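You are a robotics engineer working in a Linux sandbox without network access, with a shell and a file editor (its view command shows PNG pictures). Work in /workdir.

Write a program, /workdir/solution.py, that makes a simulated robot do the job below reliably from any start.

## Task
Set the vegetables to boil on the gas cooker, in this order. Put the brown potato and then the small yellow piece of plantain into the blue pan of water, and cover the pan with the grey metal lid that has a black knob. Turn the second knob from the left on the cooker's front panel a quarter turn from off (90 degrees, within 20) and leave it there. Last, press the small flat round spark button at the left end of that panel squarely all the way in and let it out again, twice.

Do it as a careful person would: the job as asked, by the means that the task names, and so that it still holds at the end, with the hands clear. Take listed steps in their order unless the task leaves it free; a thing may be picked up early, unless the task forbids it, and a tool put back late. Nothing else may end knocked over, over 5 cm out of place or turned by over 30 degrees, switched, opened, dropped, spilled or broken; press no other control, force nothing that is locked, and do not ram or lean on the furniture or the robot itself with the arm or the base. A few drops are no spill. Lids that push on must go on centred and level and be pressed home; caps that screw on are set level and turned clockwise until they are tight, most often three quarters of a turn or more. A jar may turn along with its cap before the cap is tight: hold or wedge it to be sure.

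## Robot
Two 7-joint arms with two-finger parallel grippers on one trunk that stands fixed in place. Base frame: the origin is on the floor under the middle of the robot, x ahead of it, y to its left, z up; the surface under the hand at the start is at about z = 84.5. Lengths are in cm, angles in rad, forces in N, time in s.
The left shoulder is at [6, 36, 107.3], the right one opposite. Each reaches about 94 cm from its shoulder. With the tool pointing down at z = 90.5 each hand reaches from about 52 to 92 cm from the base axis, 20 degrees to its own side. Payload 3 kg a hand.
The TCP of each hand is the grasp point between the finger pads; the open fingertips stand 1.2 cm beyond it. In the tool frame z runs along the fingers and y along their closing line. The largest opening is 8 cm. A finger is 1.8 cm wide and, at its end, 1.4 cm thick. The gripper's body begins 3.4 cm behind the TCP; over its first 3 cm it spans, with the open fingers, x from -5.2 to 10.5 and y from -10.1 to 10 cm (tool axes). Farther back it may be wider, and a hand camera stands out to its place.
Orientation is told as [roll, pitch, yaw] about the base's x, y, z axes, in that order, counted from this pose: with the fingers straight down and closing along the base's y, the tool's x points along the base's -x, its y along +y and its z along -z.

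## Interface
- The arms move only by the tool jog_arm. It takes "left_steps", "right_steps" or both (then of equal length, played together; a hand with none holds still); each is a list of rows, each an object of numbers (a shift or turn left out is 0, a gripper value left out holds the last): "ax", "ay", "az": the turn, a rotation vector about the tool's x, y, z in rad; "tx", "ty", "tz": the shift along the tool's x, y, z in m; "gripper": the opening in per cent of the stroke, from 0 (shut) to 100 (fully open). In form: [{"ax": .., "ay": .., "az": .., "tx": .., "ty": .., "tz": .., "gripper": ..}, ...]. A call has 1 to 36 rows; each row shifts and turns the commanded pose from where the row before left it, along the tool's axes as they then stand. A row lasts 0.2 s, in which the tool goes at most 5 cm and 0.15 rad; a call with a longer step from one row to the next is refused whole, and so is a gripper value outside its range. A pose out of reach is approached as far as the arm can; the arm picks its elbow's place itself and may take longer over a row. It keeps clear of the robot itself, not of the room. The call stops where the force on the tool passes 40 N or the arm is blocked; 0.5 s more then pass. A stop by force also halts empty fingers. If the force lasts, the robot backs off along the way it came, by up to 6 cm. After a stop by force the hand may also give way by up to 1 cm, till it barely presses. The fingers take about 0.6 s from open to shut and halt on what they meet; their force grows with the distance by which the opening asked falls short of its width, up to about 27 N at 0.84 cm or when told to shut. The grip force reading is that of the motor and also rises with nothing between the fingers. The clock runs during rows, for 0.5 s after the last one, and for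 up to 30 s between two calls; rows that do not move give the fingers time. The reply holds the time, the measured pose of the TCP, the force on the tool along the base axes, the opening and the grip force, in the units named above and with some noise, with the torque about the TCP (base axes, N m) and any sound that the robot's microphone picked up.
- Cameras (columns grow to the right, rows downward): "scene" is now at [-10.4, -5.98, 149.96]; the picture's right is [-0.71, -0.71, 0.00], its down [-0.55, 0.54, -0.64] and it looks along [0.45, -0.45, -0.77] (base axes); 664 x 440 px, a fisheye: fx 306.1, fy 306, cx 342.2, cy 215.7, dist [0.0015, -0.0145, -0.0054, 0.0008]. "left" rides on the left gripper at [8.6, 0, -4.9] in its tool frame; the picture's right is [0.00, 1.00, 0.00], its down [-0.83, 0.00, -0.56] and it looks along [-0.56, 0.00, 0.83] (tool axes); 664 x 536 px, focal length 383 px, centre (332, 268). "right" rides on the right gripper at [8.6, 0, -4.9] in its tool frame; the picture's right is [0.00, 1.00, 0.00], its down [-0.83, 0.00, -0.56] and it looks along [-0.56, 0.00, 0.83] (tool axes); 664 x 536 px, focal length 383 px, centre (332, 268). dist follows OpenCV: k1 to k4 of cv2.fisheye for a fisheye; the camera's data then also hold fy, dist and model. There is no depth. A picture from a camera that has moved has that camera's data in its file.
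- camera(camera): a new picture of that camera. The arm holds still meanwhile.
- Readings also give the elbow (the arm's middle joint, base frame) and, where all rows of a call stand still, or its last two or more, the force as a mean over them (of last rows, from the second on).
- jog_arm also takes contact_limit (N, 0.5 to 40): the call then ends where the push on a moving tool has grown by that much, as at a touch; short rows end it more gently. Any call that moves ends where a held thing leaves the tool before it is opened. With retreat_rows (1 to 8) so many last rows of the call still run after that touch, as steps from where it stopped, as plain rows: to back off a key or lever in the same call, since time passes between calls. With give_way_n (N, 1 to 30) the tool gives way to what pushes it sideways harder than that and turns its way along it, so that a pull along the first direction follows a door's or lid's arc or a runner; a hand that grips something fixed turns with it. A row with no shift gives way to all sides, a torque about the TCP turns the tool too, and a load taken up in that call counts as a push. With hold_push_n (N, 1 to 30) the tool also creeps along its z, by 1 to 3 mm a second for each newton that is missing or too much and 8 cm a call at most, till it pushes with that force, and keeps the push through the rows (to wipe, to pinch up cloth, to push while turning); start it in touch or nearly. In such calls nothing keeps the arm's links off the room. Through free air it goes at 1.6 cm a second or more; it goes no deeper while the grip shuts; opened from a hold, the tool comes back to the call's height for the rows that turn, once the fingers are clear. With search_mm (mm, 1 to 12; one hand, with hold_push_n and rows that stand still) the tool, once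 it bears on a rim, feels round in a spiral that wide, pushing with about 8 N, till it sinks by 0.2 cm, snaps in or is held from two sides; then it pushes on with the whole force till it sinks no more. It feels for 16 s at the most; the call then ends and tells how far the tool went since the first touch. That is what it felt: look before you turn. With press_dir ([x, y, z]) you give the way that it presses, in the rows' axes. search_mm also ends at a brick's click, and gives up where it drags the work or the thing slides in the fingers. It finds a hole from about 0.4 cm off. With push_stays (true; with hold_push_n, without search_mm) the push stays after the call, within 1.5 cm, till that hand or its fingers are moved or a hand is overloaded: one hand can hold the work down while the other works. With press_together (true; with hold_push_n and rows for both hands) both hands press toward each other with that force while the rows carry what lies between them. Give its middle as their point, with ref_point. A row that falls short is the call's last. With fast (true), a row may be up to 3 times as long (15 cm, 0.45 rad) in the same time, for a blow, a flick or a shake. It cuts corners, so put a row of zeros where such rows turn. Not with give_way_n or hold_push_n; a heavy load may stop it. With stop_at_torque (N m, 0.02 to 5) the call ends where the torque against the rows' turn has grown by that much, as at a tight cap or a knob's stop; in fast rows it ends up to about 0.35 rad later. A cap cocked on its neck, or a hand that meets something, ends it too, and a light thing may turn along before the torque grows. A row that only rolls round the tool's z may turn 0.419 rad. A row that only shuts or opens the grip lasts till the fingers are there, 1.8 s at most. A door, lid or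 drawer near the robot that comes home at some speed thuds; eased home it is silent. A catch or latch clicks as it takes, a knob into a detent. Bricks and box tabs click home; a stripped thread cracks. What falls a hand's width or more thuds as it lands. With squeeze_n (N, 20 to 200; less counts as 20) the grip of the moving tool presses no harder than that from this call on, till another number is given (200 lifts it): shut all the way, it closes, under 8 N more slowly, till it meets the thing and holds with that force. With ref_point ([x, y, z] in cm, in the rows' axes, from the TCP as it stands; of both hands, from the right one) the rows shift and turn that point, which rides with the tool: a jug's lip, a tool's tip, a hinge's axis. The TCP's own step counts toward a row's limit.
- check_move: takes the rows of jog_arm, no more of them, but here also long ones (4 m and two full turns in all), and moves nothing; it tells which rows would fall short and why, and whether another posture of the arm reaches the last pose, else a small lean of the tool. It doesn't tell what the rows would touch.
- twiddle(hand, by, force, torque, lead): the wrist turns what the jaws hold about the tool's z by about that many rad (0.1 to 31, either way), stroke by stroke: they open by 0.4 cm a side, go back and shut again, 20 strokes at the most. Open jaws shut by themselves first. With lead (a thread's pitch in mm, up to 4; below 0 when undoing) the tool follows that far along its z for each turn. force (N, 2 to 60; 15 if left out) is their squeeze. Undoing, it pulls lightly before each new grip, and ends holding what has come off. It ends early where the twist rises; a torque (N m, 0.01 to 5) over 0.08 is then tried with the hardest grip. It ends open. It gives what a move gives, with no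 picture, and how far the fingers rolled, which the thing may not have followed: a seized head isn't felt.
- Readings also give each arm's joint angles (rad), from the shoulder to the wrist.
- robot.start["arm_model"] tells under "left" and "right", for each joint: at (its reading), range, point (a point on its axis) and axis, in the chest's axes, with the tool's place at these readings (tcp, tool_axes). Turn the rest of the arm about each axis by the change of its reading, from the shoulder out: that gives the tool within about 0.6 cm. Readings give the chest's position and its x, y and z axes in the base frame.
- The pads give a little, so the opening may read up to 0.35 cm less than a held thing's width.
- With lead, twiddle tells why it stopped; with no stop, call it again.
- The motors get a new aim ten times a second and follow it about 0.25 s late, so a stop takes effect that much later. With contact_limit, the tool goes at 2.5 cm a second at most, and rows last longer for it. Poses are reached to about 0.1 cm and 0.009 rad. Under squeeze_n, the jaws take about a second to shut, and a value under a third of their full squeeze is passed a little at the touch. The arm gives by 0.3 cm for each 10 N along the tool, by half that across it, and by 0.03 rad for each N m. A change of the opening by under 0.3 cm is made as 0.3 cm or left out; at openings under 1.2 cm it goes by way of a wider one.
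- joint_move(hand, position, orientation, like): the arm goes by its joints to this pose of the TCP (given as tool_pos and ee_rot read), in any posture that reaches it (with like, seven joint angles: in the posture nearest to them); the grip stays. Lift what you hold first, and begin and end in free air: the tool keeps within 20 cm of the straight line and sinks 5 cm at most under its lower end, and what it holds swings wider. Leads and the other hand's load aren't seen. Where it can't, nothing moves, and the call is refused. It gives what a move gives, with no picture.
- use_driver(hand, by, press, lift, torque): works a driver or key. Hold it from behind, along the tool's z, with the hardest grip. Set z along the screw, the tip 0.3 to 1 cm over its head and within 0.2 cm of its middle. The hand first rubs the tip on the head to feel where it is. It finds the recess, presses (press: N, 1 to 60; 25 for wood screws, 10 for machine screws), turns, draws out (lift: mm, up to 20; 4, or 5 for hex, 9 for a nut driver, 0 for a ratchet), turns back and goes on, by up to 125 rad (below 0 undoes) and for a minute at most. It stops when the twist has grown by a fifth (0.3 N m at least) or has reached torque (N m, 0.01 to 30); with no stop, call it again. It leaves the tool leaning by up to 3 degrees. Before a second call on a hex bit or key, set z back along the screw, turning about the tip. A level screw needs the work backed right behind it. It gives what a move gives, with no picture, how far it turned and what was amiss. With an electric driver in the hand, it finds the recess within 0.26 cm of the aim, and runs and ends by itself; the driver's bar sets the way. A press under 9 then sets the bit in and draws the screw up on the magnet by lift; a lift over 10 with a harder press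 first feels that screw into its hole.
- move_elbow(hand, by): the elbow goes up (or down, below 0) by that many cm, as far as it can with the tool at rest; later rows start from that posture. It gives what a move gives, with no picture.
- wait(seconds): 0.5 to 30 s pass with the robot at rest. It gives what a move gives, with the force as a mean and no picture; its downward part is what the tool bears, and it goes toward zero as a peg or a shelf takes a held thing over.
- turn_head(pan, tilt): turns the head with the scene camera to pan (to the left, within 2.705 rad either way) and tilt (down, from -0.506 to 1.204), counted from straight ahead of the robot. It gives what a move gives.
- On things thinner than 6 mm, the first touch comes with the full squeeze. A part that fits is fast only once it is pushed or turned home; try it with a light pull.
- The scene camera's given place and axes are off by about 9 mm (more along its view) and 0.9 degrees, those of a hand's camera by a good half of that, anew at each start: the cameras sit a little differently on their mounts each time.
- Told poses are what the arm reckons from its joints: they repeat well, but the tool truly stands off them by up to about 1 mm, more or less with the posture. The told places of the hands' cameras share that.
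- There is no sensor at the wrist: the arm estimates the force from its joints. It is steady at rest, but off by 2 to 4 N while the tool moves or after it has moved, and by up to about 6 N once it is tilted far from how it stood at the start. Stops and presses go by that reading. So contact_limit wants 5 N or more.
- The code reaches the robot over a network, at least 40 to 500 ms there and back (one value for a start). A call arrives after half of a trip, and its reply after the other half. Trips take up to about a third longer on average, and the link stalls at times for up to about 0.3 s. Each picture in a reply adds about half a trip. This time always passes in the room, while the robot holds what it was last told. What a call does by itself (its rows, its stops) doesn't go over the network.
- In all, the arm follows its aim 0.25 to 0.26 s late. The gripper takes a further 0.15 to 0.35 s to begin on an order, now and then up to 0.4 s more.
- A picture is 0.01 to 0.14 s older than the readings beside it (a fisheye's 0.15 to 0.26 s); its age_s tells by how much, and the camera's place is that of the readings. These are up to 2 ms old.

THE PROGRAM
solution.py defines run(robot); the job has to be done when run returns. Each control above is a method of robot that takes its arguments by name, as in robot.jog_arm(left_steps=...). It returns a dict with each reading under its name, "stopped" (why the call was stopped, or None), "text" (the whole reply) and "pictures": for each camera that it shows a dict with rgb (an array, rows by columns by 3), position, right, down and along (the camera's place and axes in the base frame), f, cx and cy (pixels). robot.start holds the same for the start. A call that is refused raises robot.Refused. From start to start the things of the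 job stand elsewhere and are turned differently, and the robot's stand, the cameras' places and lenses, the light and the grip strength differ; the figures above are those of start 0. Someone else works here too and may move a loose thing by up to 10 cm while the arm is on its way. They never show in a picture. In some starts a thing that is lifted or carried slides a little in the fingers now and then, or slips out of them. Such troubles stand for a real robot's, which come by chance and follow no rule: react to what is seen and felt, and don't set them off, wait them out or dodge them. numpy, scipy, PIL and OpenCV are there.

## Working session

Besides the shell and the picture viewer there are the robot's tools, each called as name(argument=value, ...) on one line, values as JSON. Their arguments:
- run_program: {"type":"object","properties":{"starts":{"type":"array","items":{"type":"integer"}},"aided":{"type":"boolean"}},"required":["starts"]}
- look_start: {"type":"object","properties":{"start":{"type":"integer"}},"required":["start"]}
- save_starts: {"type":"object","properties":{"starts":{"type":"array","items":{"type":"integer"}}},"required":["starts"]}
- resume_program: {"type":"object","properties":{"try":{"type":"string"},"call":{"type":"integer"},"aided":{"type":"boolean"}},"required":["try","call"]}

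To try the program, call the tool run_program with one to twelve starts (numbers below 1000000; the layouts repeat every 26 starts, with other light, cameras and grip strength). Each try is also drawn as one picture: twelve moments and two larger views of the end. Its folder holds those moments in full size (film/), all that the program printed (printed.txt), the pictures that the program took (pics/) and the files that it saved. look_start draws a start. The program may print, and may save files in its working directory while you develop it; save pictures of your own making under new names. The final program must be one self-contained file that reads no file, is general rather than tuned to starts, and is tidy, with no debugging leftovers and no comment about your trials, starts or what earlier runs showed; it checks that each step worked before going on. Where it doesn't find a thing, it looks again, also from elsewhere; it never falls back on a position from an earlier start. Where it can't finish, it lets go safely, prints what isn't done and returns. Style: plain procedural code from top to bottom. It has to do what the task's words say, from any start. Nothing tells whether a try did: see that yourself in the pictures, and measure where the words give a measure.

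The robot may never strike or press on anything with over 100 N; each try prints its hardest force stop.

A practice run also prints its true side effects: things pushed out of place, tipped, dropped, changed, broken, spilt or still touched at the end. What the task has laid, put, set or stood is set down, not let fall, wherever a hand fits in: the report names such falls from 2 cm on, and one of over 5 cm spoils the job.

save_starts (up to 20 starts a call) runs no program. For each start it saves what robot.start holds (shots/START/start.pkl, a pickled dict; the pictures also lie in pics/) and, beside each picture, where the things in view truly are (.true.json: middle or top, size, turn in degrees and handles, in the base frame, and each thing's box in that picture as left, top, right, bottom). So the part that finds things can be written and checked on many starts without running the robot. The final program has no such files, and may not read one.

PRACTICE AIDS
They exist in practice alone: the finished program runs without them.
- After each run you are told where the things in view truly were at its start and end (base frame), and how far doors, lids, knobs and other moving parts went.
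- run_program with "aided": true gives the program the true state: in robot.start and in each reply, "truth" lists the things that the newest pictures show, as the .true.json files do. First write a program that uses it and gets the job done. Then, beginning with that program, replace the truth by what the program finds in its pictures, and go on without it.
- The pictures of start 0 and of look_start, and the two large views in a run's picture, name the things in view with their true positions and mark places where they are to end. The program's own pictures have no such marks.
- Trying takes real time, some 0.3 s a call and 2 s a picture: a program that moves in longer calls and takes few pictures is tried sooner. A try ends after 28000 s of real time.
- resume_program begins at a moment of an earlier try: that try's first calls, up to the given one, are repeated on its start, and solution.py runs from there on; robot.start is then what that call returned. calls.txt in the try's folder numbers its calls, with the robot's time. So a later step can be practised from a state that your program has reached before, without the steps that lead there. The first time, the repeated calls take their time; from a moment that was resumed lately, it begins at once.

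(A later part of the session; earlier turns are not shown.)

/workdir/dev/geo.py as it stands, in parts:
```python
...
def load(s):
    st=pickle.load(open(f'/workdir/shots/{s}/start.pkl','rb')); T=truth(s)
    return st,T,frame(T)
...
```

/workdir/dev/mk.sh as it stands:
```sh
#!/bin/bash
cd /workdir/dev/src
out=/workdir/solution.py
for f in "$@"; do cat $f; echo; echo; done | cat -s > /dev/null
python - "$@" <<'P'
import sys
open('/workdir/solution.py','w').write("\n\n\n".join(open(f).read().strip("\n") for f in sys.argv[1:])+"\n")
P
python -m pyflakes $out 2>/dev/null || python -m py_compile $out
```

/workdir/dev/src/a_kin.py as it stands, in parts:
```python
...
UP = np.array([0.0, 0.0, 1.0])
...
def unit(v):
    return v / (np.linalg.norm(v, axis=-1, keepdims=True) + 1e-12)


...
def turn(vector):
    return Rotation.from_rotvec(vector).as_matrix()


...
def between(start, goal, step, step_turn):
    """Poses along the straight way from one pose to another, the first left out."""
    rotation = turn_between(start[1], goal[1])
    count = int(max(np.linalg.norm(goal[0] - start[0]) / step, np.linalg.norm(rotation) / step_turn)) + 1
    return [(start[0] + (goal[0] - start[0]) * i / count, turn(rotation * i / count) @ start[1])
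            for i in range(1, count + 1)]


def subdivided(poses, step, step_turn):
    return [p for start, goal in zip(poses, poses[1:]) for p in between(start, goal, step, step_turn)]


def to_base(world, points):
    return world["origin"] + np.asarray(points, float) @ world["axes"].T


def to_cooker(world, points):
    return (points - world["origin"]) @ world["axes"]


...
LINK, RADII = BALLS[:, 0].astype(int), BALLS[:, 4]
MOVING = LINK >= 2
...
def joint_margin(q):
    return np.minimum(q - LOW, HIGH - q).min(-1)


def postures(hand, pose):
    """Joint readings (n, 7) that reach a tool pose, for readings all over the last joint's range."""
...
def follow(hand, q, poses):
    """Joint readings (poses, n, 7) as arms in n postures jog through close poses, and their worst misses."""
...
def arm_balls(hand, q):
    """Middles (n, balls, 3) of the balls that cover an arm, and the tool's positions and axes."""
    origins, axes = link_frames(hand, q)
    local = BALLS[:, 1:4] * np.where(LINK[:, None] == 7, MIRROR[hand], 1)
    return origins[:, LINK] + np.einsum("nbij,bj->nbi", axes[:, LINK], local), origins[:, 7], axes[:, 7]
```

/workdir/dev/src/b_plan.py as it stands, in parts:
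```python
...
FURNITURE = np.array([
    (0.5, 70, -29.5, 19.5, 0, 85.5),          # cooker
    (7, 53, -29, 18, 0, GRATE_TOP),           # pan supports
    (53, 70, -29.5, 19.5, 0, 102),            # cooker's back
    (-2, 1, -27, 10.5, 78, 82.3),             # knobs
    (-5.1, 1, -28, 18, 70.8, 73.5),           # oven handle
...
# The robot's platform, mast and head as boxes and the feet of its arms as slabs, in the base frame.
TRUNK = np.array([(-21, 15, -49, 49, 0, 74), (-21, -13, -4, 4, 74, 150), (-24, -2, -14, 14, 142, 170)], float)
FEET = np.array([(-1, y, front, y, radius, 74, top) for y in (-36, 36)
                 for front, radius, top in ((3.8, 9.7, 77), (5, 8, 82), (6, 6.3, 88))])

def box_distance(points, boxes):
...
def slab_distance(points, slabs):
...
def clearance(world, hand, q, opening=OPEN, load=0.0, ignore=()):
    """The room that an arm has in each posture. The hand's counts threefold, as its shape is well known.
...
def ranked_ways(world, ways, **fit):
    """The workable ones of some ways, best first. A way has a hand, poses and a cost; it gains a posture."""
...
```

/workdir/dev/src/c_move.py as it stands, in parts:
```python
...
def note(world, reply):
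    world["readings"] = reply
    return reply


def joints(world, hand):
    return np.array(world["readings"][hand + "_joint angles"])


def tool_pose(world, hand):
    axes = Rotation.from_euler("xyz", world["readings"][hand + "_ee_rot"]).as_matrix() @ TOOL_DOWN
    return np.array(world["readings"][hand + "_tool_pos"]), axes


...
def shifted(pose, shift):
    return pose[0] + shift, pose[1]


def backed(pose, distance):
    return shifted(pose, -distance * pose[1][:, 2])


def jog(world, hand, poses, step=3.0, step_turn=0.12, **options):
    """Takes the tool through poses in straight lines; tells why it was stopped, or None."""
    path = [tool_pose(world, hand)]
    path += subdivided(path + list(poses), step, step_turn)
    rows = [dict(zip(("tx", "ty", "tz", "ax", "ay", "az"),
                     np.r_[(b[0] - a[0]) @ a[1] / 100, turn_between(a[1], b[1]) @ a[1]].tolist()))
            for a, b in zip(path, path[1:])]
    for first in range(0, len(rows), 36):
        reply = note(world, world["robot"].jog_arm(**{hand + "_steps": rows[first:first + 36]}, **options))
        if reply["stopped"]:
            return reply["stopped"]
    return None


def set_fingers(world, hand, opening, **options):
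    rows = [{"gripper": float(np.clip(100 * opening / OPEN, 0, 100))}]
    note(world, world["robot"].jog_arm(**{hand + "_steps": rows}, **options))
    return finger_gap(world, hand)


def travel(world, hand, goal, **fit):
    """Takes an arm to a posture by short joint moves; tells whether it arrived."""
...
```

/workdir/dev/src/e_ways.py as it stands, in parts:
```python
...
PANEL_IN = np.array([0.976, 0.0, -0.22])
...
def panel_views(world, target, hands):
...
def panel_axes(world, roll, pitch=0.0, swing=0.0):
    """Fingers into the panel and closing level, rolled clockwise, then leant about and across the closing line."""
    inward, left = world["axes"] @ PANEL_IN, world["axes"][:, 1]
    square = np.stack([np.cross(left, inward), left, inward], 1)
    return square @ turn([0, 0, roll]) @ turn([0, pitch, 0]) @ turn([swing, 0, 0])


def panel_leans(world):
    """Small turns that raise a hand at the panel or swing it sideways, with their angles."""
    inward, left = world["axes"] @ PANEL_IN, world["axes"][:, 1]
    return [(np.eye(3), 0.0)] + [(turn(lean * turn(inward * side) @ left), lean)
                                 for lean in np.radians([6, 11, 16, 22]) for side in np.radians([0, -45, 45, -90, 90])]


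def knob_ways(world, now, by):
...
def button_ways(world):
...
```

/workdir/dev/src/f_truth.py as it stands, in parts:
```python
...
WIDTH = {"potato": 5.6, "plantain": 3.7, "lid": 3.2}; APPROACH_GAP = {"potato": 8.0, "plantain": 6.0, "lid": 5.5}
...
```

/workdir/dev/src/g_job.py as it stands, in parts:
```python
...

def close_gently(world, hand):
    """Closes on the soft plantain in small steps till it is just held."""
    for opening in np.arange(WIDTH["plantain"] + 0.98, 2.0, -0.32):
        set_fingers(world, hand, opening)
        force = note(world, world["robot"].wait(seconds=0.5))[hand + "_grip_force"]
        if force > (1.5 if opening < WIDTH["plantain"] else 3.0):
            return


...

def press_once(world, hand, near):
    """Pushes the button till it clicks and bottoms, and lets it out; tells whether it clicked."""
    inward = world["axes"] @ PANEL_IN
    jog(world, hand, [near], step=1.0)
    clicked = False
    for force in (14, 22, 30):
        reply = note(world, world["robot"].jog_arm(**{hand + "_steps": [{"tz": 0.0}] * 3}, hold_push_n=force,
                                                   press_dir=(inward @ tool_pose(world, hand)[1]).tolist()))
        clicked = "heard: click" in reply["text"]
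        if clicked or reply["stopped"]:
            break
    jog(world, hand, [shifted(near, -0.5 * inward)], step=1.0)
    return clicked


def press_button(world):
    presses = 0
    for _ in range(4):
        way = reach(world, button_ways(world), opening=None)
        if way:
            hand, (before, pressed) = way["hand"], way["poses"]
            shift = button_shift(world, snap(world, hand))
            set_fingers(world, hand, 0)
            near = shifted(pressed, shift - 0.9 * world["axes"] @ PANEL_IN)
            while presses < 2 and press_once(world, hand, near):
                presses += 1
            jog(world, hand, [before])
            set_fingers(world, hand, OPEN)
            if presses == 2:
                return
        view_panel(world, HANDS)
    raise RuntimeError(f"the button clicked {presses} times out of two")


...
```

resume_program(try="012_start0", call=107)

```text
start 0: the program ran to its end; ended at 164 s after 4 calls; force stops 0; side effects: none; picture: runs/020_start0/film.png
truly, at the start (base frame, cm): potato middle [84.1, -40.8, 91.2], turned 142.0 degrees; milk pan middle [44.3, -57.6, 91.9], turned -135.0 degrees; fried plantain piece middle [63.0, -17.7, 89.9], turned -49.0 degrees; pot lid middle [37.8, -74.6, 89.9], turned -135.0 degrees; front left ring knob middle [31.7, -44.0, 79.8], turned to 0.0 degrees (shut 0.0, open 150.0); spark button middle [43.1, -33.7, 79.6], slid to -0.0 (shut 0.0, open 0.3)
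truly, at the end (base frame, cm): milk pan middle [44.3, -57.6, 91.9], turned -135.0 degrees; pot lid middle [49.4, -52.4, 98.4], turned -131.0 degrees; front left ring knob middle [31.7, -44.0, 79.8], turned to 0.0 degrees (shut 0.0, open 150.0); spark button middle [43.1, -33.7, 79.6], slid to -0.0 (shut 0.0, open 0.3); back left ring knob middle [37.3, -38.3, 79.8], turned to 0.0 degrees (shut 0.0, open 150.0); front right ring knob middle [26.0, -49.6, 79.8], turned to 0.0 degrees (shut 0.0, open 150.0); back right ring knob middle [20.4, -55.3, 79.8], turned to 0.0 degrees (shut 0.0, open 150.0); burner cap middle [49.2, -52.6, 86.3], turned -135.0 degrees; oven knob middle [14.3, -61.3, 79.8], turned to 0.0 degrees (shut 0.0, open 190.0); burner cap middle [32.5, -69.3, 86.3], turned -135.0 degrees; pan support middle [57.4, -60.7, 86.1], turned -135.0 degrees; oven door middle [29.3, -49.4, 54.1], turned to -0.0 degrees (shut 0.0, open 88.0); pan support middle [40.7, -77.4, 86.1], turned -135.0 degrees
truly, parts that move: front left ring knob turns from 0 (shut) to 150 (open) degrees: 0 at the start, 0 to 0 on the way, 0 at the end; spark button slides from 0 (shut) to 3 (open) mm: -0 at the start, -0 to -0 on the way, -0 at the end; back left ring knob turns from 0 (shut) to 150 (open) degrees: 0 at the start, 0 to 0 on the way, 0 at the end; oven door turns from 0 (shut) to 88 (open) degrees: -0 at the start, -0 to -0 on the way, -0 at the end; front right ring knob turns from 0 (shut) to 150 (open) degrees: 0 at the start, 0 to 0 on the way, 0 at the end; back right ring knob turns from 0 (shut) to 150 (open) degrees: 0 at the start, 0 to 0 on the way, 0 at the end; oven knob turns from 0 (shut) to 190 (open) degrees: 0 at the start, 0 to 0 on the way, 0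 at the end
[ 0.95  0.7   0.35  1.62 -0.67  0.61  0.9 ] [-1.93 -0.5  -0.06  2.6  -0.03  1.3  -0.77]
left 0 ['stopped', 'text', 'left hand would fall short', 'pictures'] left hand would fall short: row 1, 2, 3 (row 1: the arm would meet the robot's body; short by 1.4 cm and 0.105 rad; no clear posture reaches the last pose from here; it does with the tool turned by [0.192, 0.192, 0.0] rad about the base axes)
left 180 ['stopped', 'text', 'left hand would fall short', 'pictures'] left hand would fall short: row 1, 2, 3 (row 1: the arm would meet the other arm; short by 11.0 cm and 2.915 rad; no clear posture reaches the last pose from here; it does with the tool turned by [-0.157, -0.105, -0.175] rad about the base axes)
right 0 ['stopped', 'text', 'right hand would fall short', 'pictures'] right hand would fall short: row 1, 2, 3 (row 1: the arm would meet the other arm; short by 38.9 cm and 1.222 rad; no clear posture reaches the last pose from here)
right 180 ['stopped', 'text', 'right hand would fall short', 'pictures'] right hand would fall short: row 1, 2, 3 (row 1: the arm would meet the robot's body; short by 28.0 cm and 1.501 rad; no clear posture reaches the last pose from here)
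```

```bash
cd /workdir/dev/src; cat > x_exp5.py <<'E'
import pickle
def run(robot):
    world = {"robot": robot, "readings": robot.start, "random": np.random.default_rng(0), "things": {}, "in pan": {}, "parked": set(), "held": None}
    world["origin"] = np.array([58.5, -48.7, 0]); world["axes"] = np.eye(3)
    rng = np.random.default_rng(1); out = []
    print(travel(world, "right", np.array([-1.93, -0.5, 0, 2.6, 0, 1.3, -0.8])))
    fake = dict(world, axes=turn(UP * np.radians(-45)))
    while len(out) < 70:
        lean = turn(rng.normal(size=3) * 0.2)
        axes = lean @ panel_axes(fake, rng.choice([0, 45, 90, 180, 225, 270]) * np.pi / 180)
        end = np.array([30, -42, 79]) + rng.normal(size=3) * 3
        away = unit(np.array([0.7, 0.5, 0.7]) + rng.normal(size=3) * 0.4)
        start = (end + 14 * away, axes); goal = (end - 10 * away, axes)
        q = postures("left", start)
        if not len(q): continue
        q = q[clearance(world, "left", q) > 4]
        if not len(q): continue
        d = np.linalg.norm(q - joints(world, "left"), axis=1) + rng.uniform(0, 1.5, len(q)); q = q[d.argmin()]
        track, miss = follow("left", q[None], [start] + between(start, goal, 2, 0.1))
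        if miss[0] > 0.5 or joint_margin(track).min() < 0.05: continue
        balls = arm_balls("left", track[:, 0])[0]
        if (box_distance(to_cooker(world, balls[:, MOVING]), FURNITURE) - RADII[MOVING]).min() < 2: continue
        if not travel(world, "left", q): out.append(dict(kind="refused", q=q)); continue
        stop = jog(world, "left", [goal], step=1.5)
        out.append(dict(kind="jog", q=joints(world, "left"), right=joints(world, "right"), text=world["readings"]["text"], stop=stop, short=np.linalg.norm(tool_pose(world, "left")[0] - goal[0])))
        jog(world, "left", [start])
    pickle.dump(out, open("probe.pkl", "wb"))
    print([o["kind"] for o in out].count("refused")); print([o["text"][:500] for o in out if o["kind"] == "jog"][0])
E
../mk.sh a_kin.py b_plan.py c_move.py e_ways.py f_truth.py x_exp5.py
```

```text
(no output)
```

run_program(starts=[13], aided=true)

```text
start 13: the program ran to its end; ended at 593 s after 346 calls; force stops 0; side effects: none; picture: runs/021_start13/film.png
truly, at the start (base frame, cm): potato middle [96.0, -11.4, 91.2], turned 5.0 degrees; milk pan middle [77.0, -49.4, 91.9], turned -90.0 degrees; fried plantain piece middle [71.1, -18.8, 89.9], turned -82.0 degrees; pot lid middle [84.5, -66.0, 89.9], turned -90.0 degrees; front left ring knob middle [58.5, -48.7, 79.8], turned to 0.0 degrees (shut 0.0, open 150.0); spark button middle [59.3, -33.4, 79.6], slid to -0.0 (shut 0.0, open 0.3); front right ring knob middle [58.5, -56.7, 79.8], turned to 0.0 degrees (shut 0.0, open 150.0); back right ring knob middle [58.5, -64.7, 79.8], turned to 0.0 degrees (shut 0.0, open 150.0); back left ring knob middle [58.5, -40.7, 79.8], turned to 0.0 degrees (shut 0.0, open 150.0)
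truly, at the end (base frame, cm): potato middle [96.0, -11.4, 91.2], turned 5.0 degrees; milk pan middle [77.0, -49.4, 91.9], turned -90.0 degrees; fried plantain piece middle [71.1, -18.8, 89.9], turned -82.0 degrees; pot lid middle [84.5, -66.0, 89.9], turned -90.0 degrees; front left ring knob middle [58.5, -48.7, 79.8], turned to 0.0 degrees (shut 0.0, open 150.0); spark button middle [59.3, -33.4, 79.6], slid to -0.0 (shut 0.0, open 0.3); back left ring knob middle [58.5, -40.7, 79.8], turned to 0.0 degrees (shut 0.0, open 150.0); front right ring knob middle [58.5, -56.7, 79.8], turned to 0.0 degrees (shut 0.0, open 150.0); back right ring knob middle [58.5, -64.7, 79.8], turned to 0.0 degrees (shut 0.0, open 150.0); oven knob middle [58.5, -73.2, 79.8], turned to 0.0 degrees (shut 0.0, open 190.0); oven door middle [60.7, -54.2, 54.1], turned to -0.0 degrees (shut 0.0, open 88.0); burner cap middle [77.0, -66.0, 86.3], turned -90.0 degrees
truly, parts that move: front left ring knob turns from 0 (shut) to 150 (open) degrees: 0 at the start, 0 to 0 on the way, 0 at the end; spark button slides from 0 (shut) to 3 (open) mm: -0 at the start, -0 to -0 on the way, -0 at the end; front right ring knob turns from 0 (shut) to 150 (open) degrees: 0 at the start, 0 to 0 on the way, 0 at the end; back right ring knob turns from 0 (shut) to 150 (open) degrees: 0 at the start, 0 to 0 on the way, 0 at the end; back left ring knob turns from 0 (shut) to 150 (open) degrees: 0 at the start, 0 to 0 on the way, 0 at the end; oven door turns from 0 (shut) to 88 (open) degrees: -0 at the start, -0 to -0 on the way, -0 at the end; oven knob turns from 0 (shut) to 190 (open) degrees: 0 at the start, 0 to 0 on the way, 0 at the end
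True
0
time: 14.6
left_tool_pos: [32.17, -40.95, 76.97]
left_ee_rot: [-1.016, 0.771, 1.238]
left_contact_force: [3.7, 6.2, -1.7]
left_torque: [-0.34, 0.2, -0.71]
left_gripper_width: 8.02
left_grip_force: 0.1
left_joint angles: [1.656, 1.229, -0.567, 1.22, -1.829, 0.344, -1.213]
left_elbow: [7.69, 3.6, 111.31]
left hand out of reach, approached as far as the arm can: row 11 (row 11: the arm would meet the robot's body; short by 0.8 cm and 0.0 rad)
right_tool_pos: [-5.47, -66.53, 104.44]
right_ee_rot: [0
```

```bash
cd /workdir/dev; cat > lib.py <<'E'
import sys, types
def build(*files):
    m = types.ModuleType("sol"); src = "\n\n".join(open("/workdir/dev/src/" + f).read() for f in files)
    open("/tmp/sol_src.py", "w").write(src)
    exec(compile(src, "/tmp/sol_src.py", "exec"), m.__dict__); return m
E
cat > t20.py <<'E'
import pickle,re,numpy as np
from lib import build
S=build('a_kin.py','b_plan.py'); np.set_printoptions(precision=1,suppress=True,linewidth=200)
D=pickle.load(open('../runs/021_start13/probe.pkl','rb'))
rows=[]
for o in D:
    if o['kind']!='jog': continue
    why=re.findall(r'row \d+: ([^;]*);',o['text']); 
    b=S.arm_balls('left',o['q'])[0][0]; r=S.arm_balls('right',o['right'])[0][0]
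    pl=S.box_distance(b,S.TRUNK[:1])-S.RADII; pl[~S.MOVING]=99
    ft=S.slab_distance(b,S.FEET)-S.RADII; ft[~S.MOVING]=99
    ot=S.cdist(b,r)-S.RADII[:,None]-S.RADII
    i,j=np.unravel_index(ot.argmin(),ot.shape)
    rows.append((why[0][-14:] if why else '', round(o['short'],1), 'plat',round(pl.min(),1),pl.argmin(),b[pl.argmin()],'feet',round(ft.min(),1),ft.argmin(),b[ft.argmin()],'arm',round(ot.min(),1),i,j))
for r in sorted(rows,key=lambda r:(r[0],r[4],r[3])): print(*r)
E
python t20.py
```

```text
 the other arm 6.3 plat 9.4 21 [ 21.9 -20.1  87. ] feet 1.1 24 [ 13.5 -27.8  92.2] arm -0.1 24 1
 the other arm 13.9 plat 7.6 29 [ 23.6 -41.3  80.4] feet 0.4 24 [ 15.4 -29.8  90.7] arm -0.1 24 0
 the other arm 9.0 plat 5.2 36 [ 19.7 -44.1  80.8] feet 0.8 24 [ 14.5 -28.8  91.7] arm 0.1 24 0
 the other arm 10.4 plat 8.9 40 [ 22.6 -35.8  82.4] feet 1.3 25 [ 15.7 -29.3  91.2] arm -0.0 24 1
e robot's body 11.7 plat -0.7 24 [ 14.9 -23.4  78.6] feet 2.0 24 [ 14.9 -23.4  78.6] arm 4.7 22 0
e robot's body 8.9 plat -0.6 24 [ 15.6 -22.8  78.7] feet 2.9 24 [ 15.6 -22.8  78.7] arm 7.2 23 0
e robot's body 11.0 plat -0.5 24 [ 17.1 -20.9  78.3] feet 5.2 24 [ 17.1 -20.9  78.3] arm 5.6 22 0
e robot's body 6.9 plat -0.4 24 [ 13.6 -21.7  78.9] feet 2.4 25 [ 17.3 -25.7  78.5] arm 5.9 23 0
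e robot's body 12.3 plat -0.1 24 [ 18.  -23.7  78.3] feet 3.8 24 [ 18.  -23.7  78.3] arm 8.0 23 0
e robot's body 14.3 plat 0.1 24 [ 18.5 -14.6  78.1] feet 5.0 38 [ 20.7 -34.8  77.2] arm 9.1 22 0
e robot's body 17.0 plat 0.3 24 [ 19.1 -21.9  77.8] feet 5.9 24 [ 19.1 -21.9  77.8] arm 10.0 23 0
e robot's body 15.7 plat 0.9 24 [ 21.2 -22.   73.8] feet 7.4 24 [ 21.2 -22.   73.8] arm 13.2 22 0
e robot's body 5.8 plat 1.0 24 [ 21.2 -19.3  75.5] feet 8.1 37 [ 24.7 -36.4  74. ] arm 10.9 22 0
e robot's body 2.1 plat 1.0 24 [ 18.3 -28.5  79.4] feet 1.8 24 [ 18.3 -28.5  79.4] arm 5.4 24 0
e robot's body 8.0 plat 1.4 24 [ 15.1 -23.8  80.7] feet 2.5 24 [ 15.1 -23.8  80.7] arm 5.3 23 0
e robot's body 20.5 plat 1.6 24 [ 21.9 -18.   72.1] feet 10.7 24 [ 21.9 -18.   72.1] arm 14.0 15 7
e robot's body 10.2 plat 1.9 24 [ 14.8 -24.   81.2] feet 2.2 24 [ 14.8 -24.   81.2] arm 4.9 24 0
e robot's body 11.6 plat 2.1 24 [ 12.5 -19.   81.4] feet 2.5 38 [ 17.4 -38.8  82.4] arm 4.6 38 0
e robot's body 10.6 plat 2.7 24 [ 15.4 -20.2  82. ] feet 3.8 37 [ 19.8 -37.1  81.3] arm 6.1 37 0
e robot's body 16.9 plat 2.8 24 [ 13.9 -23.8  82.1] feet 1.8 24 [ 13.9 -23.8  82.1] arm 4.2 24 0
e robot's body 5.0 plat 3.2 24 [ 16.1 -24.9  82.4] feet 2.4 24 [ 16.1 -24.9  82.4] arm 4.5 24 0
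e robot's body 13.1 plat 3.4 24 [ 18.3 -27.8  82. ] feet 2.3 24 [ 18.3 -27.8  82. ] arm 4.4 24 0
e robot's body 4.4 plat 4.0 24 [ 18.1 -24.5  82.7] feet 2.8 22 [ 18.4 -29.5  90.8] arm 2.6 22 0
e robot's body 13.8 plat 4.0 24 [ 15.2 -24.3  83.3] feet 2.3 24 [ 15.2 -24.3  83.3] arm 4.1 24 0
e robot's body 11.4 plat 5.2 24 [ 14.9 -22.6  84.5] feet 3.1 27 [ 18.5 -35.6  84.6] arm 3.7 27 0
e robot's body 16.7 plat 10.7 24 [ 17.3 -33.4  89.8] feet 0.3 24 [ 17.3 -33.4  89.8] arm 0.1 24 0
e robot's body 15.5 plat 6.4 25 [ 18.1 -26.8  84.9] feet 1.9 24 [ 13.1 -24.4  85.7] arm 2.2 24 0
e robot's body 13.3 plat 7.6 25 [ 19.4 -24.3  85.9] feet 3.5 27 [ 18.5 -33.2  85.1] arm 3.9 27 0
e robot's body 10.5 plat 7.7 25 [ 18.9 -27.3  86.1] feet 3.2 27 [ 18.5 -36.2  84.8] arm 3.7 27 0
e robot's body 15.6 plat 8.3 26 [ 21.5 -30.9  85.6] feet 0.3 24 [ 12.7 -26.7  90.1] arm 0.0 24 0
e robot's body 9.6 plat 0.8 27 [ 18.1 -32.7  76.1] feet 2.0 27 [ 18.1 -32.7  76.1] arm 4.2 24 0
e robot's body 5.9 plat 0.8 27 [ 18.8 -34.5  74.5] feet 2.4 24 [ 14.3 -23.3  80.5] arm 5.5 24 0
e robot's body 15.5 plat 1.8 27 [ 19.6 -29.7  75.4] feet 3.4 25 [ 16.7 -24.5  82.1] arm 5.2 23 0
e robot's body 13.4 plat 1.9 27 [ 17.8 -28.3  78. ] feet 2.7 25 [ 14.1 -23.9  84.9] arm 3.6 25 0
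e robot's body 10.8 plat 2.3 27 [ 18.5 -30.3  78. ] feet 2.6 24 [ 11.7 -23.   87. ] arm 2.7 24 0
e robot's body 8.8 plat 2.7 27 [ 19.9 -34.4  76.8] feet 2.4 24 [ 15.2 -24.7  84.8] arm 3.4 24 0
e robot's body 9.3 plat 2.8 27 [ 19.4 -35.7  77.8] feet 2.4 24 [ 15.6 -25.8  86.1] arm 2.6 24 0
e robot's body 7.9 plat 3.4 27 [ 20.6 -31.8  77.2] feet 2.4 38 [ 15.8 -42.3  82.6] arm 1.3 22 1
e robot's body 6.6 plat 3.5 27 [ 20.3 -33.2  77.7] feet 2.8 25 [ 18.2 -28.6  85.2] arm 2.7 23 0
e robot's body 12.5 plat 3.6 27 [ 21.4 -29.2  75.6] feet 2.5 24 [ 14.1 -24.2  85.7] arm 2.9 24 0
e robot's body 11.4 plat 3.9 27 [ 19.4 -33.8  79.3] feet 3.5 27 [ 19.4 -33.8  79.3] arm 4.4 23 0
e robot's body 9.0 plat 5.2 27 [ 21.7 -31.7  78.7] feet 1.4 24 [ 14.3 -26.   88.4] arm 1.4 24 0
e robot's body 14.8 plat 5.7 27 [ 23.3 -36.5  76.6] feet 2.3 24 [ 17.5 -27.7  85. ] arm 2.9 24 0
e robot's body 15.1 plat 9.5 27 [ 24.  -39.9  82.7] feet 0.3 24 [ 16.5 -31.2  89.9] arm 0.1 24 0
e robot's body 12.7 plat 5.6 28 [ 20.6 -41.6  80.7] feet 2.5 27 [ 18.1 -37.   84. ] arm 2.7 24 1
e robot's body 11.7 plat 2.8 29 [ 20.  -34.4  77. ] feet 3.2 27 [ 18.7 -31.   78.7] arm 7.3 25 0
e robot's body 15.2 plat 3.2 29 [ 20.2 -39.3  77.5] feet 3.1 27 [ 19.1 -36.   79.5] arm 3.3 22 1
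e robot's body 12.0 plat 4.3 29 [ 20.7 -33.3  78.7] feet 1.9 25 [ 16.6 -28.6  89.8] arm 1.7 25 0
e robot's body 13.9 plat 5.0 29 [ 20.4 -35.   80. ] feet 3.2 27 [ 18.7 -32.3  82.6] arm 4.1 24 1
e robot's body 16.6 plat 5.4 29 [ 19.9 -34.3  81. ] feet 3.4 27 [ 18.4 -30.6  82. ] arm 5.6 27 0
e robot's body 11.7 plat 5.4 29 [ 22.3 -26.   78.4] feet 3.2 38 [ 18.2 -36.4  83.5] arm 4.6 38 0
e robot's body 17.6 plat 5.5 29 [ 19.9 -39.3  81.1] feet 2.7 27 [ 18.6 -36.1  83.1] arm 3.5 24 0
e robot's body 16.7 plat 5.6 29 [ 21.3 -33.6  80. ] feet 1.5 24 [ 11.3 -25.1  91.5] arm 1.0 24 0
e robot's body 16.9 plat 5.6 29 [ 19.6 -35.5  81.4] feet 3.3 27 [ 18.6 -31.7  82.5] arm 5.2 27 0
e robot's body 12.2 plat 6.0 29 [ 19.9 -39.6  81.6] feet 1.8 24 [ 13.6 -25.1  89.1] arm 1.7 24 0
e robot's body 11.2 plat 7.9 29 [ 19.3 -37.1  84.2] feet 2.9 27 [ 17.9 -33.6  85.5] arm 3.2 27 0
e robot's body 9.8 plat 5.2 36 [ 20.3 -42.3  80.4] feet 0.8 24 [ 13.7 -27.5  91.3] arm 0.3 24 0
e robot's body 10.9 plat 5.6 36 [ 21.2 -38.5  80.1] feet 3.8 37 [ 19.9 -37.2  81.3] arm 3.2 24 1
e robot's body 8.1 plat 7.4 36 [ 20.5 -37.6  83. ] feet 3.5 37 [ 19.3 -36.1  84. ] arm 3.1 24 1
e robot's body 4.2 plat 1.1 37 [ 19.2 -30.4  71.8] feet 3.1 25 [ 17.3 -25.8  83.5] arm 4.7 25 0
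e robot's body 13.1 plat 1.9 37 [ 20.  -35.7  74. ] feet 2.9 25 [ 17.1 -25.7  81.6] arm 5.3 25 0
e robot's body 11.5 plat 2.1 37 [ 19.7 -34.7  76.2] feet 1.3 24 [ 14.  -26.6  90.7] arm 0.9 24 0
e robot's body 9.3 plat 2.5 37 [ 20.1 -35.   76.2] feet 2.6 25 [ 16.6 -26.6  85.2] arm 3.1 24 0
e robot's body 12.9 plat 3.6 37 [ 18.6 -32.9  79.6] feet 2.9 37 [ 18.6 -32.9  79.6] arm 3.4 25 0
e robot's body 12.6 plat 3.8 37 [ 21.8 -31.2  75.3] feet 2.7 25 [ 15.6 -25.   84.6] arm 3.7 25 0
e robot's body 13.0 plat 4.0 37 [ 20.8 -39.8  78.2] feet 2.4 24 [ 15.  -25.3  86.1] arm 2.6 24 0
e robot's body 14.8 plat 4.3 37 [ 22.1 -32.7  76.2] feet 2.1 24 [ 13.3 -24.5  88.9] arm 2.0 24 0
e robot's body 3.1 plat 4.6 37 [ 21.3 -34.1  78.5] feet 1.2 25 [ 16.8 -30.1  89.8] arm 1.1 25 0
e robot's body 11.8 plat 6.2 37 [ 24.2 -34.6  75.2] feet 1.7 24 [ 14.9 -26.1  87.3] arm 1.7 24 0
e robot's body 14.9 plat 6.3 37 [ 21.9 -37.8  80.3] feet -0.0 24 [ 12.5 -27.1  90.4] arm -0.4 24 0
```

```bash
cd /workdir/dev; cat > t21.py <<'E'
import pickle,re,numpy as np
from lib import build
from scipy.optimize import least_squares
S=build('a_kin.py','b_plan.py'); np.set_printoptions(precision=1,suppress=True,linewidth=200)
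D=[o for o in pickle.load(open('../runs/021_start13/probe.pkl','rb')) if o['kind']=='jog']
B=S.arm_balls('left',np.array([o['q'] for o in D]))[0]; R=S.arm_balls('right',D[0]['right'])[0][0]
arm=np.array([(S.cdist(b,R)-S.RADII[:,None]-S.RADII).min() for b in B])
x0=np.array([15,74, 3.8,12,78, 5,10.5,83, 6,8.8,88, 0,0,0,0,0,0,0.]); idx=[22,24,25,27,37,38,29]
def f(x):
    rad=S.RADII.copy(); rad[idx]+=x[11:]
    pl=(S.box_distance(B,np.array([(-21,x[0],-49,49,0,x[1])]))-rad)[:,S.MOVING].min(1)
    ft=(S.slab_distance(B,[(-1,-36,a,-36,r,0+74,t) for a,r,t in x[2:11].reshape(3,3)])-rad)[:,S.MOVING].min(1)
    return np.minimum(np.minimum(pl,ft),arm)
print(np.sort(f(x0)))
for w in (10,0.3):
    r=least_squares(lambda x:np.r_[f(x),(x-x0)[:11]*0.1,(x-x0)[11:]*w],x0); print(r.x); print(np.sort(f(r.x)))
E
python t21.py
```

```text
[-2.1 -2.  -1.9 -1.9 -1.6 -1.1 -1.1 -1.1 -1.1 -1.  -0.9 -0.8 -0.7 -0.7 -0.7 -0.7 -0.7 -0.7 -0.6 -0.5 -0.5 -0.5 -0.4 -0.4 -0.4 -0.3 -0.3 -0.3 -0.2 -0.2 -0.2 -0.2 -0.1 -0.1 -0.1 -0.1 -0.1 -0.1 -0.
 -0.  -0.  -0.   0.   0.   0.1  0.1  0.1  0.3  0.4  0.4  0.4  0.4  0.5  0.5  0.6  0.6  0.6  0.7  0.8  0.8  0.8  0.9  0.9  0.9  0.9  1.   1.   1.3  1.3  1.6]
[16.3 73.3  5.  11.  77.5  7.4  8.7 83.1  7.4  7.7 85.1 -0.  -0.   0.  -0.   0.  -0.   0. ]
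[-1.  -0.7 -0.7 -0.6 -0.6 -0.5 -0.5 -0.4 -0.4 -0.4 -0.3 -0.3 -0.3 -0.3 -0.3 -0.2 -0.2 -0.2 -0.2 -0.2 -0.1 -0.1 -0.1 -0.1 -0.1 -0.1 -0.1 -0.1 -0.1 -0.1 -0.  -0.  -0.  -0.  -0.   0.   0.   0.   0.
  0.   0.   0.1  0.1  0.1  0.1  0.1  0.1  0.1  0.1  0.1  0.1  0.1  0.1  0.2  0.2  0.2  0.3  0.4  0.4  0.4  0.4  0.4  0.5  0.5  0.6  0.6  0.7  0.7  0.7  0.9]
[16.5 73.7  3.8 12.  78.   6.4  9.7 82.8  5.1  9.2 86.3  1.7 -0.5 -0.1  0.1  0.3 -0.4  0. ]
[-1.  -0.7 -0.6 -0.6 -0.6 -0.5 -0.5 -0.4 -0.4 -0.3 -0.2 -0.2 -0.2 -0.2 -0.2 -0.2 -0.2 -0.1 -0.1 -0.1 -0.1 -0.1 -0.1 -0.1 -0.1 -0.1 -0.1 -0.1 -0.  -0.  -0.  -0.  -0.  -0.  -0.  -0.  -0.   0.   0.
  0.   0.   0.   0.   0.   0.   0.1  0.1  0.1  0.1  0.1  0.1  0.2  0.2  0.2  0.2  0.2  0.2  0.2  0.3  0.3  0.4  0.4  0.4  0.4  0.4  0.5  0.5  0.5  0.6  0.7]
```

```bash
cd /workdir/dev/src; cat > ../ed.py <<'E'
def sub(path, old, new, count=1):
    path='/workdir/dev/src/'+path
    s=open(path).read(); assert old in s,(path,old); open(path,'w').write(s.replace(old,new,count))
E
cd ..; python - <<'E'
from ed import sub
sub('b_plan.py','(-21, 15, -49, 49, 0, 74)','(-21, 16.4, -49, 49, 0, 73.5)')
sub('b_plan.py','((3.8, 9.7, 77), (5, 8, 82), (6, 6.3, 88))','((5, 11.1, 77.5), (7.4, 8.8, 83.1), (7.4, 7.8, 85.2))')
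sub('c_move.py','''            return reply["stopped"]
    return None
''','''            return reply["stopped"]
    return "fell short" if np.linalg.norm(tool_pose(world, hand)[0] - path[-1][0]) > 0.7 else None
''')
sub('e_ways.py','np.radians([6, 11, 16, 22])','np.radians([6, 11, 15, 19, 24])')
sub('g_job.py','''def close_gently(world, hand):
    """Closes on the soft plantain in small steps till it is just held."""
    for opening in np.arange(WIDTH["plantain"] + 0.98, 2.0, -0.32):
        set_fingers(world, hand, opening)
        force = note(world, world["robot"].wait(seconds=0.5))[hand + "_grip_force"]
        if force > (1.5 if opening < WIDTH["plantain"] else 3.0):
            return
''','''def close_gently(world, hand):
    """Closes on the soft plantain to a little under its width, which holds it with a few newtons."""
    for opening in (WIDTH["plantain"] - 0.5, WIDTH["plantain"] - 0.9, WIDTH["plantain"] - 1.3):
        set_fingers(world, hand, opening)
        if note(world, world["robot"].wait(seconds=0.8))[hand + "_grip_force"] > 2.0:
            return
''')
s=open('src/g_job.py').read()
a=s.index('def press_once'); b=s.index('def press_button')
s=s[:a]+'''def press_once(world, hand, near):
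    """Pushes the button in small steps till it clicks, then on to its stop, and lets it out.

    Tells whether it clicked.
    """
    inward, robot = world["axes"] @ PANEL_IN, world["robot"]
    jog(world, hand, [near], step=1.0)
    step = dict(zip(("tx", "ty", "tz"), (0.0018 * inward @ near[1]).tolist()))
    idle = np.array(world["readings"][hand + "_contact_force"])
    clicked = False
    for _ in range(12):
        reply = note(world, robot.jog_arm(**{hand + "_steps": [step, {}]}))
        clicked = "heard: click" in reply["text"]
        if clicked or reply["stopped"] or (idle - reply[hand + "_contact_force"]) @ inward > 22:
            break
    if clicked:
        note(world, robot.jog_arm(**{hand + "_steps": [step] * 3 + [{}] * 2}))
    jog(world, hand, [shifted(near, -1.0 * inward)], step=1.0)
    return clicked


'''+s[b:]
open('src/g_job.py','w').write(s)
E
cat > t22.py <<'E'
import numpy as np,sys
from lib import build
from geo import load
S=build('a_kin.py','b_plan.py','c_move.py','e_ways.py','f_truth.py','g_job.py'); np.set_printoptions(precision=2,suppress=True,linewidth=200)
for s in range(26):
    st,T,(o,R)=load(s)
    w={"readings":dict(st),"random":np.random.default_rng(0),"things":{},"in pan":{},"parked":set(),"held":None,"origin":o,"axes":R}
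    w["things"]["pan"]=dict(place=S.to_base(w,(18.5,6.3,96.1)),handle=-R[:,1]); w["things"]["lid"]=dict(place=S.to_base(w,(18.5,6.3,100.2)))
    out=[]
    for nm,ways,fit in (("knob",S.knob_ways(w,0,np.pi/2),dict(opening=None)),("button",S.button_ways(w),dict(opening=None)),("view",S.panel_views(w,S.to_base(w,S.KNOB+[0,6,0]),S.HANDS),{})):
        r=S.ranked_ways(w,ways,ignore=("other arm",),**fit)
        if r:
            z=r[0]["poses"][0][1][:,2]@R
            out.append(f"{nm} {r[0]['hand'][0]} n={len(r)} cost {r[0]['cost']:.1f} tot {r[0]['total']:.1f} lean {np.degrees(np.arccos(min(z@S.PANEL_IN,1))):.0f} {z if nm=='knob' and r[0]['cost'] else ''}")
        else: out.append(nm+" NONE")
    print(s,o[:2],' | '.join(out))
E
python t22.py
```

```text
0 [ 31.7 -44. ] knob NONE | button r n=20 cost 0.0 tot 1.0 lean 0  | view l n=1 cost 1.8 tot 2.4 lean 56 
1 [ 28.1 -68.7] knob r n=15 cost 1.7 tot 4.2 lean 11 [ 0.93  0.14 -0.35] | button r n=10 cost 2.0 tot 4.8 lean 10  | view r n=2 cost 1.8 tot 3.4 lean 56 
2 [58.5 -8.7] knob r n=20 cost 0.7 tot 1.7 lean 5 [ 0.95 -0.07 -0.29] | button r n=17 cost 0.0 tot 1.0 lean 0  | view l n=1 cost 1.8 tot 2.6 lean 56 
3 [ 53.5 -13.7] knob r n=20 cost 0.7 tot 1.7 lean 5 [ 0.95 -0.07 -0.29] | button r n=17 cost 0.0 tot 1.0 lean 0  | view l n=1 cost 1.8 tot 2.6 lean 56 
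4 [ 53.5 -23.7] knob l n=7 cost 0.7 tot 1.7 lean 5 [ 0.95 -0.07 -0.29] | button l n=4 cost 0.0 tot 1.0 lean 0  | view l n=1 cost 1.8 tot 2.7 lean 56 
5 [ 48.5 -18.7] knob l n=18 cost 0.7 tot 1.8 lean 5 [ 0.95 -0.07 -0.29] | button r n=20 cost 0.0 tot 1.0 lean 0  | view l n=1 cost 1.8 tot 2.6 lean 56 
6 [ 53.5 -13.7] knob r n=20 cost 0.7 tot 1.8 lean 5 [ 0.95 -0.07 -0.29] | button r n=20 cost 0.0 tot 1.0 lean 0  | view l n=1 cost 1.8 tot 2.6 lean 56 
7 [53.5 -8.7] knob r n=19 cost 0.7 tot 1.7 lean 5 [ 0.95 -0.07 -0.29] | button r n=17 cost 0.0 tot 1.0 lean 0  | view l n=1 cost 1.8 tot 2.7 lean 56 
8 [53.5 -3.7] knob r n=19 cost 0.7 tot 1.7 lean 5 [ 0.95 -0.07 -0.29] | button r n=20 cost 0.0 tot 1.0 lean 0  | view l n=1 cost 1.8 tot 2.7 lean 56 
9 [ 58.5 -18.7] knob l n=20 cost 0.7 tot 1.8 lean 5 [ 0.95  0.   -0.32] | button r n=20 cost 0.0 tot 1.0 lean 0  | view r n=3 cost 1.8 tot 2.7 lean 56 
10 [ 35.2 -40.4] knob l n=19 cost 1.7 tot 4.6 lean 11 [ 0.93 -0.14 -0.35] | button r n=19 cost 0.0 tot 1.0 lean 0  | view l n=1 cost 1.8 tot 2.3 lean 56 
11 [58.5 -3.7] knob r n=19 cost 0.7 tot 1.7 lean 5 [ 0.95 -0.07 -0.29] | button r n=20 cost 0.0 tot 1.0 lean 0  | view r n=3 cost 1.8 tot 2.5 lean 56 
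12 [ 53.5 -23.7] knob l n=20 cost 0.7 tot 1.8 lean 5 [ 0.95 -0.07 -0.29] | button l n=20 cost 0.0 tot 1.0 lean 0  | view l n=1 cost 1.8 tot 2.5 lean 56 
13 [ 58.5 -48.7] knob r n=12 cost 0.7 tot 2.0 lean 5 [ 0.95  0.07 -0.29] | button r n=10 cost 0.0 tot 2.8 lean 0  | view r n=1 cost 1.8 tot 2.7 lean 56 
14 [58.5 -3.7] knob r n=19 cost 0.7 tot 1.7 lean 5 [ 0.95 -0.07 -0.29] | button r n=17 cost 0.0 tot 1.0 lean 0  | view l n=1 cost 1.8 tot 2.6 lean 56 
15 [ 53.5 -13.7] knob r n=20 cost 0.7 tot 1.8 lean 5 [ 0.95 -0.07 -0.29] | button r n=17 cost 0.0 tot 1.0 lean 0  | view l n=1 cost 1.8 tot 2.6 lean 56 
16 [ 63.5 -13.7] knob r n=20 cost 0.7 tot 1.8 lean 5 [ 0.95 -0.07 -0.29] | button r n=20 cost 0.0 tot 1.1 lean 0  | view r n=3 cost 1.8 tot 2.5 lean 56 
17 [ 53.5 -13.7] knob r n=20 cost 0.7 tot 1.7 lean 5 [ 0.95 -0.07 -0.29] | button r n=17 cost 0.0 tot 1.0 lean 0  | view l n=1 cost 1.8 tot 2.6 lean 56 
18 [ 53.5 -13.7] knob r n=20 cost 0.7 tot 1.8 lean 5 [ 0.95 -0.07 -0.29] | button r n=20 cost 0.0 tot 1.0 lean 0  | view l n=1 cost 1.8 tot 2.6 lean 56 
19 [ 35.2 -47.5] knob l n=16 cost 1.7 tot 4.8 lean 11 [ 0.93 -0.14 -0.35] | button r n=17 cost 0.0 tot 1.0 lean 0  | view l n=1 cost 1.8 tot 2.4 lean 56 
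20 [58.5 -8.7] knob r n=20 cost 0.7 tot 1.7 lean 5 [ 0.95 -0.07 -0.29] | button r n=17 cost 0.0 tot 1.0 lean 0  | view l n=1 cost 1.8 tot 2.6 lean 56 
21 [ 53.5 -13.7] knob r n=20 cost 0.7 tot 1.8 lean 5 [ 0.95 -0.07 -0.29] | button r n=17 cost 0.0 tot 1.0 lean 0  | view l n=1 cost 1.8 tot 2.6 lean 56 
22 [53.5 -3.7] knob r n=19 cost 0.7 tot 1.7 lean 5 [ 0.95 -0.07 -0.29] | button r n=17 cost 0.0 tot 0.9 lean 0  | view l n=1 cost 1.8 tot 2.6 lean 56 
23 [ 53.5 -13.7] knob r n=20 cost 0.7 tot 1.8 lean 5 [ 0.95 -0.07 -0.29] | button r n=20 cost 0.0 tot 1.0 lean 0  | view l n=1 cost 1.8 tot 2.5 lean 56 
24 [ 53.5 -13.7] knob r n=20 cost 0.7 tot 1.8 lean 5 [ 0.95 -0.07 -0.29] | button r n=17 cost 0.0 tot 1.0 lean 0  | view l n=1 cost 1.8 tot 2.6 lean 56 
25 [58.5 -3.7] knob r n=19 cost 0.7 tot 1.7 lean 5 [ 0.95 -0.07 -0.29] | button r n=17 cost 0.0 tot 0.9 lean 0  | view l n=1 cost 1.8 tot 2.6 lean 56 
```

```bash
cd /workdir/dev; cat > t23.py <<'E'
import numpy as np,sys
from lib import build
from geo import load
S=build('a_kin.py','b_plan.py','c_move.py','e_ways.py','f_truth.py','g_job.py'); np.set_printoptions(precision=1,suppress=True,linewidth=200)
st,T,(o,R)=load(0)
w={"readings":dict(st),"random":np.random.default_rng(0),"things":{},"in pan":{},"parked":set(),"held":None,"origin":o,"axes":R}
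w["readings"]["right_joint angles"]=[-1.93,-0.5,-0.06,2.6,-0.03,1.3,-0.77]
w["things"]["pan"]=dict(place=S.to_base(w,(18.5,6.3,96.1)),handle=-R[:,1]); w["things"]["lid"]=dict(place=S.to_base(w,(18.5,6.3,100.2)))
inward,left=R@S.PANEL_IN,R[:,1]
for hand in S.HANDS:
  for flip in (0,np.pi):
    for lean in np.radians([11,16,22,28,35]):
      line=[]
      for side in np.radians([-90,-60,-30,0,30,60,90]):
        L=S.turn(lean*S.turn(inward*side)@left); m=S.to_base(w,S.KNOB)-(1.5+lean)*inward
        arc=[(m,L@S.panel_axes(w,flip+s*np.pi/2)) for s in (0,.5,1)]
        res=[]
        for poses in (arc,[S.backed(arc[0],2.8),*arc,S.backed(arc[-1],2.8)]):
            q=S.postures(hand,poses[0])[::3]
            if not len(q): res.append(-9); continue
            tr,miss=S.follow(hand,q,poses[:1]+S.subdivided(poses,2,.12)); ok=(miss<.5)&(S.joint_margin(tr).min(0)>.08)
            res.append(S.clearance(w,hand,tr[:,ok].reshape(-1,7),opening=None,ignore=("other arm",) if hand=='right' else ()).reshape(len(tr),-1).min(0).max() if ok.any() else -9)
        line.append("%4.1f/%4.1f"%tuple(res))
      print(hand,round(flip),round(np.degrees(lean)),*line,sep='  ')
E
python t23.py
```

```text
left  0  11  -9.0/-9.0  -9.0/-9.0   0.8/-0.2   0.0/ 0.0  -2.3/-2.3  -4.0/-4.1  -9.0/-9.0
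left  0  16  -9.0/-9.0  -9.0/-9.0   0.7/ 0.5   0.4/ 0.2  -3.0/-3.1  -5.9/-6.1  -9.0/-9.0
left  0  22  -9.0/-9.0  -9.0/-9.0   0.7/ 0.7   0.2/-0.1  -4.0/-5.1  -7.6/-8.0  -7.9/-8.3
left  0  28  -9.0/-9.0  -9.0/-9.0  -0.1/-0.1   0.4/ 0.3  -5.0/-6.3  -8.5/-8.9  -8.9/-9.5
left  0  35  -9.0/-9.0  -7.1/-7.1  -1.8/-1.8   0.7/-0.3  -5.0/-6.2  -7.6/-9.2  -8.0/-9.5
left  3  11  -0.6/-1.7  -0.6/-0.9  -0.9/-1.1  -1.2/-1.4  -2.3/-2.3  -4.0/-4.1  -5.1/-5.4
left  3  16  -0.0/-0.8  -0.1/-0.2  -0.5/-0.5  -1.1/-1.1  -3.0/-3.1  -5.9/-6.1  -6.0/-6.2
left  3  22  -9.0/-9.0  -9.0/-9.0   0.2/ 0.2  -0.8/-0.8  -4.0/-5.1  -7.6/-8.0  -7.9/-8.3
left  3  28  -9.0/-9.0  -9.0/-9.0  -0.1/-0.1  -0.1/-0.1  -5.0/-6.3  -8.5/-8.9  -8.9/-9.5
left  3  35  -7.7/-7.7  -7.1/-7.1  -1.8/-1.8   0.7/-0.3  -5.0/-6.2  -7.6/-9.2  -8.0/-9.5
right  0  11  -9.0/-9.0  -3.3/-9.0  -0.9/-1.5  -1.6/-9.0  -1.9/-9.0  -3.4/-9.0  -5.1/-5.4
right  0  16  -9.0/-9.0  -0.1/-9.0  -0.5/-1.4  -9.0/-9.0  -9.0/-9.0  -9.0/-9.0  -5.5/-5.8
right  0  22  -2.0/-2.0  -9.0/-9.0   0.2/ 0.2  -9.0/-9.0  -9.0/-9.0  -9.0/-9.0  -9.0/-9.0
right  0  28  -4.6/-4.6  -9.0/-9.0  -0.1/-0.1  -9.0/-9.0  -9.0/-9.0  -9.0/-9.0  -9.0/-9.0
right  0  35  -7.7/-7.7  -7.1/-7.1  -1.8/-1.8  -9.0/-9.0  -9.0/-9.0  -9.0/-9.0  -9.0/-9.0
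right  3  11  -9.0/-9.0  -3.9/-9.0  -5.8/-6.0  -7.7/-9.0  -9.0/-9.0  -10.4/-9.0  -10.8/-10.7
right  3  16   0.5/-0.8  -9.0/-9.0  -4.4/-4.6  -9.0/-9.0  -9.0/-9.0  -9.0/-9.0  -10.3/-10.2
right  3  22  -2.0/-2.0  -1.7/-9.0  -2.0/-2.4  -9.0/-9.0  -9.0/-9.0  -9.0/-9.0  -9.0/-9.0
right  3  28  -4.6/-4.6  -9.0/-9.0  -0.1/-0.1  -9.0/-9.0  -9.0/-9.0  -9.0/-9.0  -9.0/-9.0
right  3  35  -7.7/-7.7  -7.1/-7.1  -1.8/-1.8  -9.0/-9.0  -9.0/-9.0  -9.0/-9.0  -9.0/-9.0
```

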